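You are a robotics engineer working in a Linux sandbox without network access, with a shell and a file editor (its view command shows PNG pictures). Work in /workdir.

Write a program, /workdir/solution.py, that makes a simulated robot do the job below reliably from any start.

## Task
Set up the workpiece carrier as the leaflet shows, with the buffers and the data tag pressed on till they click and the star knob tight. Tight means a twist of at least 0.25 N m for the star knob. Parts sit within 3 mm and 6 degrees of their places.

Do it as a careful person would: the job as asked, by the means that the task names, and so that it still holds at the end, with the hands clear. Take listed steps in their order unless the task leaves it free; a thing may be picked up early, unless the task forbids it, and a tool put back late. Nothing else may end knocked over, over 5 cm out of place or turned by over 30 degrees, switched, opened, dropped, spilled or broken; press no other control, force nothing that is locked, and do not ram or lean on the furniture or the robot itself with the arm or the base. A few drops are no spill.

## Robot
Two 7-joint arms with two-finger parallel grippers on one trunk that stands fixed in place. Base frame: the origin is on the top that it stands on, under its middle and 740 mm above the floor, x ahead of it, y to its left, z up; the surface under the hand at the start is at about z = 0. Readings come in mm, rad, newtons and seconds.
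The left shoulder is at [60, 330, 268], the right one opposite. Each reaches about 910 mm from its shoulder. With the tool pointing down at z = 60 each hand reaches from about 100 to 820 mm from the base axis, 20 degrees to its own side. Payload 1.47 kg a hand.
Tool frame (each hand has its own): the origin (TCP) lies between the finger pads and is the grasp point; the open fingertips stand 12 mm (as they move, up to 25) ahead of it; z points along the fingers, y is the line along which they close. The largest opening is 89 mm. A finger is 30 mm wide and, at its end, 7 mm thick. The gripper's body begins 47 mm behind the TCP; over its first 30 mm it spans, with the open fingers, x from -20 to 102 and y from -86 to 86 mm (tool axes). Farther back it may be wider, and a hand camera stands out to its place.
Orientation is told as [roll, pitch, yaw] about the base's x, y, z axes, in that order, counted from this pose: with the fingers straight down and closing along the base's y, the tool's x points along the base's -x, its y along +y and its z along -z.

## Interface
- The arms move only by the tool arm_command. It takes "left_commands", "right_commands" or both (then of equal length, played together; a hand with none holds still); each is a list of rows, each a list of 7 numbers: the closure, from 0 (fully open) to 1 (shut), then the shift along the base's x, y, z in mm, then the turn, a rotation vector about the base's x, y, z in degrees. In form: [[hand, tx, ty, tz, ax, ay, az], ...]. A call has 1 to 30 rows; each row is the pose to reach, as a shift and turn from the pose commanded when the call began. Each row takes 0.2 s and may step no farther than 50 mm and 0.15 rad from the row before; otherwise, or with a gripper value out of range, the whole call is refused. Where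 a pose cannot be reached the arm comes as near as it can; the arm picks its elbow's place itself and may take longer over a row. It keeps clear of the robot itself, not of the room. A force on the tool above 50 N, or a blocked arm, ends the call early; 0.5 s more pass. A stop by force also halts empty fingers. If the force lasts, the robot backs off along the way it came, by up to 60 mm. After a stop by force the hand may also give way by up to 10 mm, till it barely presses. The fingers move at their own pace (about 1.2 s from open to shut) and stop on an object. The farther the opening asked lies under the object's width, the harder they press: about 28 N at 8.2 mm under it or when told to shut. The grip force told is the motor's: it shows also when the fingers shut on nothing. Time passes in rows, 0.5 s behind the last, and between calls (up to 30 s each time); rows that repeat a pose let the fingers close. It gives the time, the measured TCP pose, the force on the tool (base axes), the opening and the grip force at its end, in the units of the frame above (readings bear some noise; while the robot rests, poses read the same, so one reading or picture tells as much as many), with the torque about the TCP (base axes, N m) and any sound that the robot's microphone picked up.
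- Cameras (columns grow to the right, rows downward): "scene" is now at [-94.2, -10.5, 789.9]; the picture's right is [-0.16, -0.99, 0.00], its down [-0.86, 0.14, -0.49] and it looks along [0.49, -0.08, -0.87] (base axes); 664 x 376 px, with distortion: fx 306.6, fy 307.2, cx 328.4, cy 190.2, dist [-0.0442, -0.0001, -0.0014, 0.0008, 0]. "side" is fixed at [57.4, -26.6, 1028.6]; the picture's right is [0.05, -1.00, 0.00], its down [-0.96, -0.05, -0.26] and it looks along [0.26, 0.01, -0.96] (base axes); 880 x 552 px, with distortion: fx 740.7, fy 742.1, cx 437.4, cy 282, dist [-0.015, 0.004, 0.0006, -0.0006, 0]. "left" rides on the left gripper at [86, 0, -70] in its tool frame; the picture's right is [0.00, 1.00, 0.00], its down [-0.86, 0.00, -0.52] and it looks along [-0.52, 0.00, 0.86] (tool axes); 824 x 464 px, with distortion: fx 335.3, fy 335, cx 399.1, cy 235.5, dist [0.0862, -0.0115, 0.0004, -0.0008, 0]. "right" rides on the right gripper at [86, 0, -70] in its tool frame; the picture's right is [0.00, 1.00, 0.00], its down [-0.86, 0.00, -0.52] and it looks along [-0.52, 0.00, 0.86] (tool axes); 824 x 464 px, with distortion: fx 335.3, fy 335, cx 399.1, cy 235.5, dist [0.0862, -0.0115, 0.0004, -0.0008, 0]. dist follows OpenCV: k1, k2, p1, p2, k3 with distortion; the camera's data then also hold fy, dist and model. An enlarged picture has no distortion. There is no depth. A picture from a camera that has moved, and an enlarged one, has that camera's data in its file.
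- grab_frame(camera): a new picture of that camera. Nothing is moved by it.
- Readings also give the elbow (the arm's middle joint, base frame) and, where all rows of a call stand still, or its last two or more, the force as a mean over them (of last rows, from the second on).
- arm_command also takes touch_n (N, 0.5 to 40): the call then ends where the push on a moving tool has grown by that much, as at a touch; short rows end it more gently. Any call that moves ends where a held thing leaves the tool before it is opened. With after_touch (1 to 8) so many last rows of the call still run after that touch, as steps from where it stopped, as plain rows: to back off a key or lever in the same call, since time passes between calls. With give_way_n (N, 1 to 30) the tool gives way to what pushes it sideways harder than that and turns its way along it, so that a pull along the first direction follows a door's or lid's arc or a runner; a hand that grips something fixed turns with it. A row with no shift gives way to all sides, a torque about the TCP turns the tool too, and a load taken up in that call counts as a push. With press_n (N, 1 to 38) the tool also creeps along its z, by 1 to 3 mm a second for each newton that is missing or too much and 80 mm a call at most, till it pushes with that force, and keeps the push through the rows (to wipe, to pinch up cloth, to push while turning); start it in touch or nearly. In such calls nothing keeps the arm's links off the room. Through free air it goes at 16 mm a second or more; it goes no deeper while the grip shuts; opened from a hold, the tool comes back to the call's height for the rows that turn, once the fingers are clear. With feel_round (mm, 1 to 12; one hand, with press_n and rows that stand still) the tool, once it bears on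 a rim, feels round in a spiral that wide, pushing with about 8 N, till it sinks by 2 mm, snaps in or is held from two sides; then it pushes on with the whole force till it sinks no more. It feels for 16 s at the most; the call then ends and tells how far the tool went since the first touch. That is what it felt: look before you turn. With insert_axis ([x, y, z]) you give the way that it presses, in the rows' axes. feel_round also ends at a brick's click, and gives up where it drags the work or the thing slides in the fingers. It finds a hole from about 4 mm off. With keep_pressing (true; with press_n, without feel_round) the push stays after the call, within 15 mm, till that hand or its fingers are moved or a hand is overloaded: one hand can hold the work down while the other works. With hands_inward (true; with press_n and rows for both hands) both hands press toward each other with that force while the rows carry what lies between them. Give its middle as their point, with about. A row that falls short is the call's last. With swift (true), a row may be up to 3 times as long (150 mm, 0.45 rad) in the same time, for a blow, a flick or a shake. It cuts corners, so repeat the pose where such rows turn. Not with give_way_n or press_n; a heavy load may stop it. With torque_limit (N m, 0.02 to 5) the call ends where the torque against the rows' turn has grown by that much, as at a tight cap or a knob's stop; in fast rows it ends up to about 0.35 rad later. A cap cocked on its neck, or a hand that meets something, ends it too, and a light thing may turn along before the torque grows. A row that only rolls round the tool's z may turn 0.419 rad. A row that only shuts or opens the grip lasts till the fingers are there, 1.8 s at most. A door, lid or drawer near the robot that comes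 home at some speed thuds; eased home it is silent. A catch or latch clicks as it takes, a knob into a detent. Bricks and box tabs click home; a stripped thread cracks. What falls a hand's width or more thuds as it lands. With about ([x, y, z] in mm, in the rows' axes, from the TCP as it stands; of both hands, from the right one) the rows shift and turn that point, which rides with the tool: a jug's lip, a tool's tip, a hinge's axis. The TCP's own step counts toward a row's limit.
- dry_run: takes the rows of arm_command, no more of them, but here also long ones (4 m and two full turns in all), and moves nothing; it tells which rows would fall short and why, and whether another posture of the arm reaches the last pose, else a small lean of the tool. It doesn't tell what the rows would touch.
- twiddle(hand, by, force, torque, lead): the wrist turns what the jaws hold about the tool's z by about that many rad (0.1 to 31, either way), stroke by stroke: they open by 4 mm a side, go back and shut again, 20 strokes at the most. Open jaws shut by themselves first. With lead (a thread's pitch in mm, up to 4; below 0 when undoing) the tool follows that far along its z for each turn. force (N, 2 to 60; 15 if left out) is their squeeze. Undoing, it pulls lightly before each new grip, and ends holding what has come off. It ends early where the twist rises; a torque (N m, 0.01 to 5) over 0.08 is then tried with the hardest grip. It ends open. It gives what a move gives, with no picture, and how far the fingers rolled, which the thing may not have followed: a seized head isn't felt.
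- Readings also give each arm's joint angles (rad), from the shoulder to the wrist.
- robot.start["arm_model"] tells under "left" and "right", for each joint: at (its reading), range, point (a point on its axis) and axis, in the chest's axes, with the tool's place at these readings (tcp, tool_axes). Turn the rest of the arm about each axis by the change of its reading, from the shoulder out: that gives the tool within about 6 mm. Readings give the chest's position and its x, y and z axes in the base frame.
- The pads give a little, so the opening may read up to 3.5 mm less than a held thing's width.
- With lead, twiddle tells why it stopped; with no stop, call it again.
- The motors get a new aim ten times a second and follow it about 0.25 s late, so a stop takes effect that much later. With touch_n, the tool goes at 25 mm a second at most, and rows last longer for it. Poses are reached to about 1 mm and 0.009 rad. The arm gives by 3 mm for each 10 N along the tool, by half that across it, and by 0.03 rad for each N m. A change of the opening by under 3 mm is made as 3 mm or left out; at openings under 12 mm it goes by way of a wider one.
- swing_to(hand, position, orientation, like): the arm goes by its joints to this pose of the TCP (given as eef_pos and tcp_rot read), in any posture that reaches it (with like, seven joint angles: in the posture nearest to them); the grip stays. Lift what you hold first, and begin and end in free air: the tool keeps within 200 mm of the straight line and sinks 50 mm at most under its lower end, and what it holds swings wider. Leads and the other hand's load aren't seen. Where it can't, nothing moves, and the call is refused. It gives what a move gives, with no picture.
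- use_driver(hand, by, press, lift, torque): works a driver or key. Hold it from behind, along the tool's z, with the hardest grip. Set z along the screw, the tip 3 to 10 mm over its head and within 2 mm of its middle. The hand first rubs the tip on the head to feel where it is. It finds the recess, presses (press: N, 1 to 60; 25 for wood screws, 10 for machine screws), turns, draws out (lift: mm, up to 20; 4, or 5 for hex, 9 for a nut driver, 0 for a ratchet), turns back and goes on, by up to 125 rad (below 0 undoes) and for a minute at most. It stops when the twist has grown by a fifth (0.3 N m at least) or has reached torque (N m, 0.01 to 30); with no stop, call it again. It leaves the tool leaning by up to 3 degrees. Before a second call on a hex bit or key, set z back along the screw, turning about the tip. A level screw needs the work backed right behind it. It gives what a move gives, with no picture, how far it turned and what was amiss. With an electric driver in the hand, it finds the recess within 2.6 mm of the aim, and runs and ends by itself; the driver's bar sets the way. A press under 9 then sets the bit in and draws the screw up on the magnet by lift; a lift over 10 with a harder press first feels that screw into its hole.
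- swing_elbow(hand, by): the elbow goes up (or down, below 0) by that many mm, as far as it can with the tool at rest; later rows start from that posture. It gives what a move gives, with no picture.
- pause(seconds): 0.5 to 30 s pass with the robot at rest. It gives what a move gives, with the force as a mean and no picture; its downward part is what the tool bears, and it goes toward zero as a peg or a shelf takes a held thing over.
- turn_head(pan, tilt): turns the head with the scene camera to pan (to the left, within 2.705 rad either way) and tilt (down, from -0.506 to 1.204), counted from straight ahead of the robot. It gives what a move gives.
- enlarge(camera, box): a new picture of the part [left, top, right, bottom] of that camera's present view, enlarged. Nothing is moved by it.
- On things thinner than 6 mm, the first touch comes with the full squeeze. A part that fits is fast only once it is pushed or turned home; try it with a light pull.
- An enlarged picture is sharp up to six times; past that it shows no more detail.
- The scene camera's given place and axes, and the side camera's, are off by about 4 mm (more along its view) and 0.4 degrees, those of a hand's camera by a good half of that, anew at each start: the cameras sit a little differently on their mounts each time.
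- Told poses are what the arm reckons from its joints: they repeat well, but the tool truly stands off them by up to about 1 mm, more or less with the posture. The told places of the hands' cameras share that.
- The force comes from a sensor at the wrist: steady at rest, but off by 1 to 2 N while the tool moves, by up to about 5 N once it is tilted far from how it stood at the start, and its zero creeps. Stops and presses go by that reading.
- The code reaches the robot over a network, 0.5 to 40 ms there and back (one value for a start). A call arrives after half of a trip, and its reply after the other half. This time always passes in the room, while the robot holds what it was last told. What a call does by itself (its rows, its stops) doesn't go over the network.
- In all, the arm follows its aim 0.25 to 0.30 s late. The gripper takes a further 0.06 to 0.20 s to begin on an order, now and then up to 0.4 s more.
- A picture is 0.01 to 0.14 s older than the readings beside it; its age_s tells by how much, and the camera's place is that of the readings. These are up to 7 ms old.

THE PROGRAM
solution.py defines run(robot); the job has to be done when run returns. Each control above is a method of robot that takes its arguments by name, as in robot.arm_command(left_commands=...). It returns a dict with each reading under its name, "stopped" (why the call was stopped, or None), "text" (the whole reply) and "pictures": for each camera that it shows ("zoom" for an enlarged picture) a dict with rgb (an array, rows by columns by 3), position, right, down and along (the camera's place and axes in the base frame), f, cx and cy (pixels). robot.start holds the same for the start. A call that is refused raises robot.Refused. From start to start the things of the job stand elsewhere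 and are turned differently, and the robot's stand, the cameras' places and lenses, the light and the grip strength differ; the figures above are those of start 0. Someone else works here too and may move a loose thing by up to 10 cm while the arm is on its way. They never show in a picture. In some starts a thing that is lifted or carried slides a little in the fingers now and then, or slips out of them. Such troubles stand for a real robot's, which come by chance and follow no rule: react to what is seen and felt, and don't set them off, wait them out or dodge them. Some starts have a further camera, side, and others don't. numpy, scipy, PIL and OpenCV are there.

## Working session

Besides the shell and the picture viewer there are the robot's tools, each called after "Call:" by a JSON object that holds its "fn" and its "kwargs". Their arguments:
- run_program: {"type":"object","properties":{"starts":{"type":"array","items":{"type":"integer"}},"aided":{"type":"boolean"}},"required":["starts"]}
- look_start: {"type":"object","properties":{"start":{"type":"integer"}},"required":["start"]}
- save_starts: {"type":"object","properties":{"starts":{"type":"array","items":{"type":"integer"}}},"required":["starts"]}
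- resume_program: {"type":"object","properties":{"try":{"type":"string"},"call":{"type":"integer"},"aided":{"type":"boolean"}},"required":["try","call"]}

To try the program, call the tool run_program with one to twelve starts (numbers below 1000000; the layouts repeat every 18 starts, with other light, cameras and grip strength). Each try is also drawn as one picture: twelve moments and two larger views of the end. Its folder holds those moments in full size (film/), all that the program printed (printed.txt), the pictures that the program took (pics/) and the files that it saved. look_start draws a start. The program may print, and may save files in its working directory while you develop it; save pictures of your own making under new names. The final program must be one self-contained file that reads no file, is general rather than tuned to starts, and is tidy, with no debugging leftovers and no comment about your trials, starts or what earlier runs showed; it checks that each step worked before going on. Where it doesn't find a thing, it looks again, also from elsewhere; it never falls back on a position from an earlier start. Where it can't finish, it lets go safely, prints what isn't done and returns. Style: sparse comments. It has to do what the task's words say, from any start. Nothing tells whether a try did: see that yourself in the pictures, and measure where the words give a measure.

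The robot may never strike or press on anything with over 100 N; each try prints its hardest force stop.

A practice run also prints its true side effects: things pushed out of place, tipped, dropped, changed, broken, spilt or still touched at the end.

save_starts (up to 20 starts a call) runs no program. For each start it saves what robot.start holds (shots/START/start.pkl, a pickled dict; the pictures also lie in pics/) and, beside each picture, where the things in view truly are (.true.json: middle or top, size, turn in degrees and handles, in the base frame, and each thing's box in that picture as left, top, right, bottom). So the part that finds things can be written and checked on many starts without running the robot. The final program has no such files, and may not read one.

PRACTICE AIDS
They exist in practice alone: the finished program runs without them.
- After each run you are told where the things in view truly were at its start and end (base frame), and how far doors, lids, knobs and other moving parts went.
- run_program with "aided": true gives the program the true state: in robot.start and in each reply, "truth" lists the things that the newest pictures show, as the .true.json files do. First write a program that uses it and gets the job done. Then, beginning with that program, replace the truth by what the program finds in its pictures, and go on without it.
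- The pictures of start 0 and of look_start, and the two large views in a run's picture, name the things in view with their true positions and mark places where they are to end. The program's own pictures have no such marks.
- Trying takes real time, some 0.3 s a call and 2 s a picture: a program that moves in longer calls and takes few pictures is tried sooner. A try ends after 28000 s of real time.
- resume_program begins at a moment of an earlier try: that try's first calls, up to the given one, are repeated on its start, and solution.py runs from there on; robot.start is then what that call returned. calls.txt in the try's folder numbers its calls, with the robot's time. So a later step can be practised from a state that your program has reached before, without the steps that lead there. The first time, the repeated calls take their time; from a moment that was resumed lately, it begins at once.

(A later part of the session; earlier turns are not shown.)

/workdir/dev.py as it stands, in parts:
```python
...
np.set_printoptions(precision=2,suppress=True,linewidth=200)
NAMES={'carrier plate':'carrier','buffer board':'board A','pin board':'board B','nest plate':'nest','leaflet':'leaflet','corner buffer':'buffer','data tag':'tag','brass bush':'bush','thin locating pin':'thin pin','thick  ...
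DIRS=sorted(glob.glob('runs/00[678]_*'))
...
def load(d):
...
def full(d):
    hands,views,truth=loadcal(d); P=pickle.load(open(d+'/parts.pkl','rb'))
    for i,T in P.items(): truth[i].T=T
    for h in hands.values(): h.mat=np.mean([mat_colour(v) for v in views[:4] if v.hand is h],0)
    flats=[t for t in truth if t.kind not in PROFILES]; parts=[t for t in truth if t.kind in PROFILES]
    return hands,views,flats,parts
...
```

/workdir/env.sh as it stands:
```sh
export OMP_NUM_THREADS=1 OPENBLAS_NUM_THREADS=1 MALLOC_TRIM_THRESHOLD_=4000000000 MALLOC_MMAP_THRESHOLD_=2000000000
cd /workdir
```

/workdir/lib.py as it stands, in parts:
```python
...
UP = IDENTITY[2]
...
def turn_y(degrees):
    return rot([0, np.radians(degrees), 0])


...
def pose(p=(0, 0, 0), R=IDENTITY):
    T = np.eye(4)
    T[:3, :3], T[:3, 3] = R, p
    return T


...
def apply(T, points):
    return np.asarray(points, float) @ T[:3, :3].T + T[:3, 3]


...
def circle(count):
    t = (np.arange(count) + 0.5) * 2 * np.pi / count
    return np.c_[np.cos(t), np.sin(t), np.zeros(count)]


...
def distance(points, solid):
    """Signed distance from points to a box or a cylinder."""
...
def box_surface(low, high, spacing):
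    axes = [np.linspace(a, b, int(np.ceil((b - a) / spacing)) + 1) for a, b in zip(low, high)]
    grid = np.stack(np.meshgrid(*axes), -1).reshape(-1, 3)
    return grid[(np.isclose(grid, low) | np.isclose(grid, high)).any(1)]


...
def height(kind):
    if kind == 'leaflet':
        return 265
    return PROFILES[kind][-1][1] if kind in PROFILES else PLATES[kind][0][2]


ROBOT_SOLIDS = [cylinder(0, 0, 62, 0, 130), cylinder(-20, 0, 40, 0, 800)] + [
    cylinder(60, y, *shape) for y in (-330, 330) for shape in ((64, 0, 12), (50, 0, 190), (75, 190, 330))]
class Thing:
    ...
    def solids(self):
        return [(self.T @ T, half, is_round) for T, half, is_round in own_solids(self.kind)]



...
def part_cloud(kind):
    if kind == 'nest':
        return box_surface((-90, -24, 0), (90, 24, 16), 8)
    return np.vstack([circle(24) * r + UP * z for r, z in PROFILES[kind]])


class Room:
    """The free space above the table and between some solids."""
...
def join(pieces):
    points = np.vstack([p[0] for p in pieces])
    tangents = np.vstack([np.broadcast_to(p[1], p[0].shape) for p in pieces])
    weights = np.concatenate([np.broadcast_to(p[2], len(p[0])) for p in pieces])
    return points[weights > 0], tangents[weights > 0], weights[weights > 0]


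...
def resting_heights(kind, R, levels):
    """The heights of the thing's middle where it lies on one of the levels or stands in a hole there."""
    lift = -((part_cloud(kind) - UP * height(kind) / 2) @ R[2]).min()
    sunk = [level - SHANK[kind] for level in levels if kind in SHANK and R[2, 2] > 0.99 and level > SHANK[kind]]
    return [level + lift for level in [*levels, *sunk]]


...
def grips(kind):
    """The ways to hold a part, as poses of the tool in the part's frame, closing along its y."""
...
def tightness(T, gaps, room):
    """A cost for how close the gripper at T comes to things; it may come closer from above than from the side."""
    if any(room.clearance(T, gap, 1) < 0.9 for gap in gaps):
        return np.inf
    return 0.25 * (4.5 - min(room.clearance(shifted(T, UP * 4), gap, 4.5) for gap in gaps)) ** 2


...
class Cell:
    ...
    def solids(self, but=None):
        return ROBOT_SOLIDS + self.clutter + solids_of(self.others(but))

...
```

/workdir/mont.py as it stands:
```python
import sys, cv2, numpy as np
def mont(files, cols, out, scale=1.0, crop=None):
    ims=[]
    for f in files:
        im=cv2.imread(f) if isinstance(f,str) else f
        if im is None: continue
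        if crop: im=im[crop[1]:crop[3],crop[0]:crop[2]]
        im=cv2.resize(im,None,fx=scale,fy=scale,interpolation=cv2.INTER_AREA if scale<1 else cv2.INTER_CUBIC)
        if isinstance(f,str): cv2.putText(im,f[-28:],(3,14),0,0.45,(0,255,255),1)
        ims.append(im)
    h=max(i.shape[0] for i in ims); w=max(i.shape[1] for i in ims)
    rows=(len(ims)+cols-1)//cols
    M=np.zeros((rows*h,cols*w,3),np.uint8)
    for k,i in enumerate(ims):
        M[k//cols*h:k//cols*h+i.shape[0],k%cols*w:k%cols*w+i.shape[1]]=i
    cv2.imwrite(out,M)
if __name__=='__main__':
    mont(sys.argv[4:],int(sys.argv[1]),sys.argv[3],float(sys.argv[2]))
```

View /workdir/v/a.png

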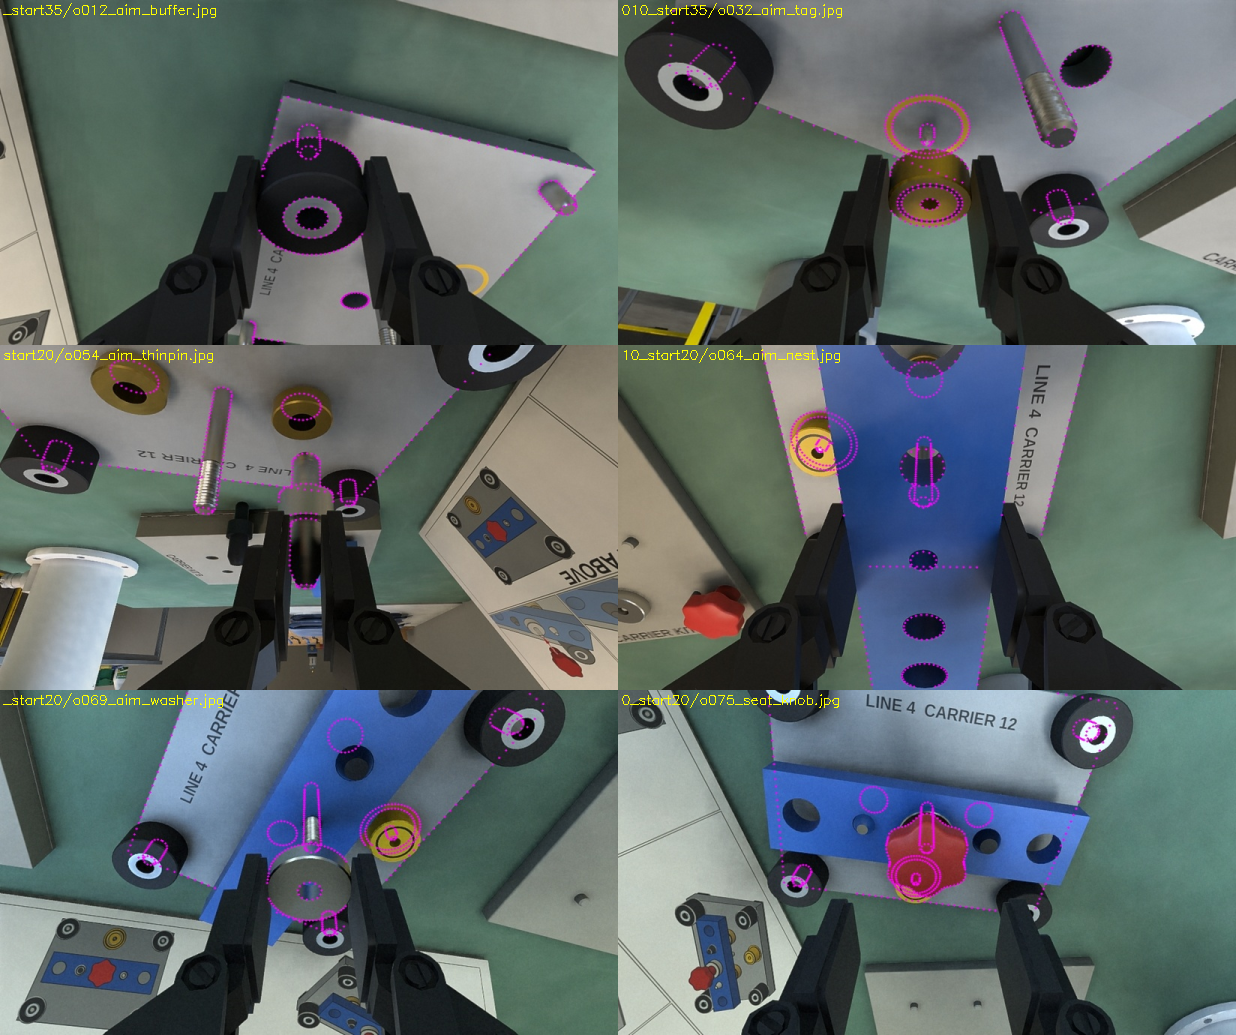

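```bash
cd /workdir && . env.sh && for r in 20 23 25 35; do echo == $r; grep heard runs/010_start$r/trace.txt | sed -E 's/ +/ /g' | awk '{s=$0; sub(/.*heard/,"heard",s); sub(/\/.*/,"",s); o=$0; sub(/^[^{]*/,"",o); sub(/}.*/,"}",o); print $1,o,s}' | cut -c1-90; done; python3 - <<'E'
import pickle
s=pickle.load(open('/workdir/runs/010_start20/v075.pkl','rb')); print(s['reply'].keys())
E
sed -n '/^ 19[0-9]/p' runs/010_start20/trace.txt | cut -c1-250; sed -n '/^ 25[0-9]/p;/^ 26[0-2]/p' runs/010_start20/trace.txt | cut -c1-280
```

```text
== 20
132.8 {'press_n': 10, 'feel_round': 3, 'insert_axis': [0, 0, -1]} heard: snap 
168.4 {'touch_n': 33} heard: snap
199.8 {} heard: snap
237.1 {'touch_n': 33} heard: snap 
345.0 {'touch_n': 33} heard: snap
== 23
177.6 {'touch_n': 33} heard: snap
207.7 {'touch_n': 33} heard: snap
243.3 {'touch_n': 33} heard: snap
282.7 {'touch_n': 33} heard: snap
== 25
132.5 {'touch_n': 33} heard: snap
190.3 {'touch_n': 33} heard: snap
215.9 {'touch_n': 33} heard: snap
266.9 {'touch_n': 33} heard: snap
== 35
128.5 {'touch_n': 33} heard: snap
189.6 {'press_n': 10, 'feel_round': 3, 'insert_axis': [0, 0, -1]} heard: snap 
223.2 {'touch_n': 33} heard: snap
dict_keys(['stopped', 'text', 'time', 'left_eef_pos', 'left_tcp_rot', 'left_wrist_force', 'left_wrist_torque', 'left_finger_gap', 'left_gripper_force', 'left_joint angles', 'left_elbow', 'right_eef_pos', 'right_tcp_rot', 'right_wrist_force', 'right_wrist_torque', 'right_finger_gap', 'right_gripper_force', 'right_joint angles', 'right_elbow', "left joints allow a turn about the tool's z of", 'chest position', 'chest axes', 'head pan, tilt'])
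 190.1 arm_com l 1 {} [441.9  19.   70.3] F [-0.3  0.1 -0.6] gap 36.3 q [ 0.3  0.3  0.4  2.1 -0.2  0.7  1.8] 
 190.9 arm_com l 1 {} [441.8  16.9  69.1] F [-0.2 -0.2 -0.7] gap 37.2 q [ 0.3  0.3  0.4  2.1 -0.2  0.7  1.8] 
 193.2 arm_com l 12 {'touch_n': 6} [441.2  16.6  61.2] F [-1.1 -0.4 -0.2] gap 37.2 q [ 0.3  0.4  0.4  2.1 -0.2  0.7  1.8] stopped in row 9 (left hand): the force on the tool changed by as much as was asked; the commanded pose now lies on the row's li
 194.6 arm_com l 7 {'touch_n': 6} [441.2  16.4  61. ] F [-1.1 -0.4 -0.1] gap 37.2 q [ 0.3  0.4  0.4  2.1 -0.2  0.7  1.8] stopped in row 4 (left hand): the force on the tool changed by as much as was asked; the commanded pose now lies on the row's lin
 197.9 arm_com l 14 {'touch_n': 33} [441.2  15.9  50.3] F [-9.7  4.2 21.2] gap 37.2 q [ 0.3  0.4  0.4  2.1 -0.2  0.7  1.8] 
 199.8 arm_com l 1 {} [441.1  16.2  49.4] F [-0.1 -0.2 -0.3] gap 44.4 q [ 0.3  0.4  0.4  2.1 -0.2  0.7  1.8] heard: snap
 250.8 arm_com l 1 {} [291.2 318.6  62.6] F [-0.4 -0.3 -0.1] gap 39.6 q [ 0.  -0.4 -0.   2.9  0.   0.8  0.1] 
 252.6 arm_com l 6 {'touch_n': 7} [287.3 318.2  41.6] F [-0.4 -0.2 -0.2] gap 39.6 q [ 0.1 -0.3 -0.   3.   0.   0.7  0.1] 
 254.7 arm_com l 1 {} [287.4 318.2  41.5] F [-0.5 -0.2 -0.2] gap 29.1 q [ 0.1 -0.3 -0.   3.   0.   0.7  0.1] 
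 255.9 arm_com l 3 {} [287.7 318.   64.8] F [ 0.  -0.1 -0.3] gap 29.1 q [ 0.1 -0.4 -0.   2.9  0.   0.8  0.1] 
 258.0 arm_com l 8 {} [353.8  65.   74.6] F [-0.1 -0.5 -0.3] gap 20.7 q [0.3 0.  0.4 2.5 0.3 0.6 1.4] stopped in row 8 (left hand): the held thing left the tool; the commanded pose is now the measured one
 259.2 arm_com l 1 {} [353.6  65.   74.3] F [-0.3 -0.4 -0.1] gap 30.9 q [0.3 0.  0.4 2.5 0.3 0.6 1.3] 
 260.4 arm_com l 3 {} [359.9  72.7 128.7] F [-0.1 -0.3 -0.3] gap 30.9 q [ 0.3 -0.1  0.4  2.5  0.3  0.8  1.3] 
```

```bash
cd /workdir && . env.sh
cat > t8.py <<'E'
# top-view sketch of hard cases
from dev import *
ims=[]
for key,kinds in (('18',['thick pin']),('21',['thick pin']),('22',['bush','thin pin']),('24',['bush']),('26',['bush']),('32',['bush']),('34',['bush']),('27',['thin pin']),('31',['thin pin']),('30',['thick pin']),('11',['tag']),('33',['tag'])):
    d=[d for d in DIRS if d[-2:]==key][0]; hands,views,flats,parts=full(d)
    im=np.full((310,400,3),255,np.uint8); f=lambda P:np.round(np.c_[200-(P[:,1]+0)*0.4,300-P[:,0]*0.4]*8).astype(np.int32)
    for t in flats+parts:
        hard=t.kind in kinds and t.tilt>20
        for T,h,r in t.solids():
            P=apply(T,np.vstack([circle(16)*h+UP*h[2]*s for s in(-1,1)]) if r else box_surface(-h,h,1000)); cv2.polylines(im,[cv2.convexHull(f(P))],True,(0,0,255) if hard else (0,0,0),1,cv2.LINE_AA,3)
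        if hard:
            P=apply(t.T,part_cloud(t.kind)); ds=sorted((round(float(min(distance(P,s).min() for s in o.solids())),1),o.kind) for o in flats+parts if o is not t)
            print(key,t.kind,t.centre,t.axis,ds[:3])
    for T,h,r in ROBOT_SOLIDS: cv2.polylines(im,[cv2.convexHull(f(apply(T,circle(16)*h)))],True,(255,0,0),1,cv2.LINE_AA,3)
    cv2.putText(im,key,(5,20),0,0.7,(0,100,0),2); ims.append(im)
mont(ims,3,'v/a.png')
E
python3 t8.py
```

```text
18 thick pin [ 265.5  -127.11   10.99] [-0.02  1.   -0.02] [(5.3, 'carrier'), (31.1, 'board B'), (85.3, 'thin pin')]
21 thick pin [ 154.04 -284.71   10.86] [ 0.26  0.97 -0.03] [(1.3, 'board B'), (65.6, 'bush'), (95.9, 'bush')]
22 bush [252.83 -98.51  17.95] [ 0.03  0.85 -0.53] [(0.4, 'carrier'), (22.2, 'board B'), (106.1, 'nest')]
22 thin pin [ 482.65 -278.25   10.82] [0.9  0.44 0.  ] [(4.0, 'leaflet'), (27.0, 'board B'), (51.2, 'nest')]
22 bush [ 236.94 -386.06   11.87] [-0.  0. -1.] [(37.8, 'board B'), (126.1, 'nest'), (152.8, 'thick pin')]
24 bush [ 481.76 -316.67   13.32] [ 0.01  0.03 -1.  ] [(39.6, 'board B'), (45.0, 'leaflet'), (63.7, 'nest')]
26 bush [ 282.88 -400.93   10.95] [ 0. -0. -1.] [(51.7, 'board B'), (81.8, 'bush'), (147.4, 'nest')]
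32 bush [  98.63 -133.43   12.12] [-0.01 -0.01 -1.  ] [(50.8, 'board B'), (99.1, 'carrier'), (107.8, 'thin pin')]
32 bush [ 442.56 -159.02   12.59] [-0. -0. -1.] [(41.9, 'leaflet'), (46.1, 'board B'), (70.2, 'nest')]
34 bush [ 432.76 -147.8    11.58] [ 0.  0. -1.] [(40.1, 'board B'), (48.6, 'leaflet'), (64.9, 'nest')]
27 thin pin [ 164.14 -298.63   10.7 ] [-0.99 -0.15 -0.  ] [(37.9, 'board B'), (134.2, 'bush'), (149.0, 'bush')]
31 thin pin [ 284.69 -170.05   11.05] [-0.38  0.93 -0.02] [(0.2, 'board B'), (5.6, 'carrier'), (45.5, 'bush')]
30 thick pin [ 196.81 -103.29   11.03] [ 0.07  1.   -0.01] [(3.8, 'carrier'), (8.4, 'board B'), (70.8, 'thin pin')]
11 tag [258.32 331.46  14.95] [-0.01  1.   -0.  ] [(9.0, 'board A'), (41.1, 'buffer'), (104.6, 'buffer')]
33 tag [274.38 157.72  14.95] [ 0.02 -1.   -0.  ] [(9.8, 'board A'), (24.6, 'carrier'), (60.5, 'buffer')]
```

View /workdir/v/a.png

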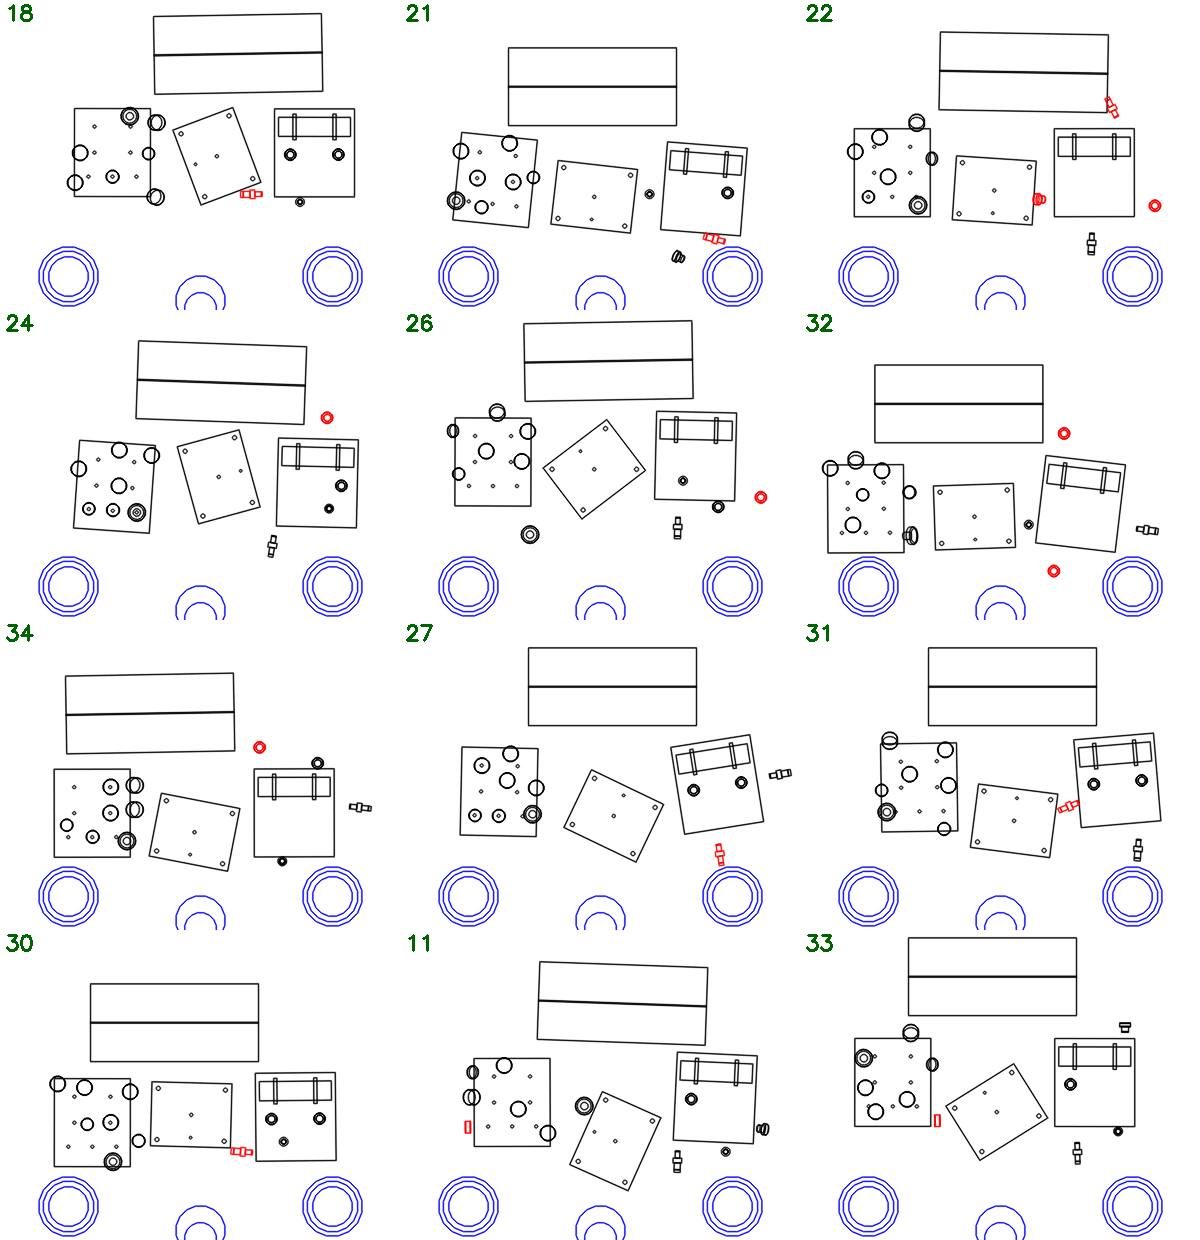

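```bash
cd /workdir && . env.sh && cat > t9.py <<'E'
from dev import *
room=Room([])
for kind in ('bush','tag','knob','buffer','thin pin','thick pin'):
  for tilt in (180,90,-90,69,-69,0):
    if 'pin' in kind and abs(tilt)!=90 or abs(tilt)==69 and kind!='bush': continue
    R=turn_y(tilt); P=pose(UP*resting_heights(kind,R,[0])[0],R)@pose(-UP*height(kind)/2); ok={}
    for g in grips(kind):
        lean=(g.lean+tilt+180)%360-180
        if -40<=lean<=75 and np.isfinite(tightness(P@g.T,(g.width,g.width+8),room)):
            ok.setdefault(g.width,{}).setdefault(lean,[]).append(g)
    print(kind,tilt,{w:' '.join('%d:%d(%.1f)'%(l,len(v),min(g.cost for g in v)) for l,v in sorted(o.items()) if l<=-10 or l>=40) for w,o in ok.items()})
E
python3 t9.py
```

```text
bush 180 {27.6: '-20:1(2.0) -10:3(1.6)', 17.7: '-40:1(1.9) -30:2(1.4) -20:7(1.2) -10:15(0.8) 40:1(1.9)'}
bush 90 {27.6: '-40:4(1.2) -30:14(0.7) -20:16(0.6) -10:20(0.6) 40:11(0.9) 50:11(0.9) 60:10(0.9) 70:11(0.9)'}
bush -90 {27.6: '-40:4(1.2) -30:14(0.7) -20:16(0.6) -10:20(0.6) 40:11(0.9) 50:11(0.9) 60:10(0.9) 70:11(0.9)', 17.7: '70:2(1.5)'}
bush 69 {27.6: '-31:12(0.6) -21:17(0.6) -11:21(0.6) 49:12(0.9) 59:11(0.9) 69:11(0.9)'}
bush -69 {27.6: '-39:9(1.1) -29:17(0.6) -19:22(0.6) 41:11(0.7) 51:11(0.9) 61:11(0.9) 71:11(0.9)'}
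bush 0 {27.6: '-40:13(0.8) -30:26(0.6) -20:28(0.6) -10:30(0.6) 40:21(0.6) 50:19(0.6) 60:17(0.6) 70:14(0.6)'}
tag 180 {29.8: '-30:4(1.3) -20:6(1.3) -10:14(0.8) 40:2(1.5) 50:1(2.1)'}
tag 90 {29.8: '-40:7(0.9) -30:19(0.5) -20:23(0.5) -10:27(0.5) 40:17(0.6) 50:16(0.8) 60:14(0.8) 70:13(0.8)'}
tag -90 {29.8: '-40:7(0.9) -30:19(0.5) -20:23(0.5) -10:27(0.5) 40:17(0.6) 50:16(0.8) 60:14(0.8) 70:13(0.8)'}
tag 0 {29.8: '-30:4(1.2) -20:6(1.2) -10:14(0.8) 40:2(1.5) 50:1(2.0)'}
knob 180 {38.5: '-30:3(1.5) -20:6(1.2) -10:11(1.0) 40:2(1.4) 50:1(1.9) 60:1(2.0) 70:1(2.1)', 18.4: '-40:3(1.1) -30:5(1.0) -20:9(0.8) -10:17(0.6) 40:3(1.1) 50:2(1.2) 60:2(1.3) 70:1(2.2)'}
knob 90 {38.5: '-40:14(0.7) -30:27(0.6) -20:29(0.6) -10:30(0.6) 40:24(0.6) 50:20(0.6) 60:18(0.6) 70:18(0.6)', 18.4: '-30:2(1.3) -20:1(2.2)'}
knob -90 {38.5: '-40:14(0.7) -30:27(0.6) -20:29(0.6) -10:30(0.6) 40:24(0.6) 50:20(0.6) 60:18(0.6) 70:18(0.6)', 18.4: '40:2(1.2) 50:1(1.4) 60:2(1.0) 70:2(0.8)'}
knob 0 {38.5: '-40:16(0.6) -30:28(0.6) -20:29(0.6) -10:30(0.6) 40:26(0.6) 50:21(0.6) 60:20(0.6) 70:18(0.6)'}
buffer 180 {38: '-40:1(1.3) -30:11(0.7) -20:16(0.5) -10:24(0.5) 40:8(0.8) 50:7(0.9) 60:6(0.9) 70:6(0.9)'}
buffer 90 {38: '-40:16(0.5) -30:30(0.5) -20:32(0.5) -10:30(0.5) 40:28(0.5) 50:23(0.5) 60:21(0.5) 70:20(0.5)'}
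buffer -90 {38: '-40:16(0.5) -30:30(0.5) -20:32(0.5) -10:30(0.5) 40:28(0.5) 50:23(0.5) 60:21(0.5) 70:20(0.5)'}
buffer 0 {38: '-40:1(1.3) -30:11(0.7) -20:16(0.5) -10:24(0.5) 40:8(0.8) 50:7(0.9) 60:6(0.9) 70:6(0.9)'}
thin pin 90 {21.8: '-40:1(1.7) -30:8(0.8) -20:15(0.5) -10:21(0.5) 40:8(0.8) 50:8(0.9) 60:8(0.9) 70:7(0.9)', 11.8: '60:4(1.0) 70:4(1.1)'}
thin pin -90 {21.8: '-40:1(1.7) -30:8(0.8) -20:15(0.5) -10:21(0.5) 40:8(0.8) 50:8(0.9) 60:8(0.9) 70:7(0.9)', 11.8: '-20:2(1.3) -10:2(1.0)'}
thick pin 90 {21.8: '-40:1(1.7) -30:8(0.8) -20:15(0.5) -10:21(0.5) 40:8(0.8) 50:8(0.9) 60:8(0.9) 70:7(0.9)', 15.7: '50:2(1.2) 60:5(1.0) 70:5(1.0)'}
thick pin -90 {21.8: '-40:1(1.7) -30:8(0.8) -20:15(0.5) -10:21(0.5) 40:8(0.8) 50:8(0.9) 60:8(0.9) 70:7(0.9)', 15.7: '-20:2(1.3) -10:2(1.0)'}
```

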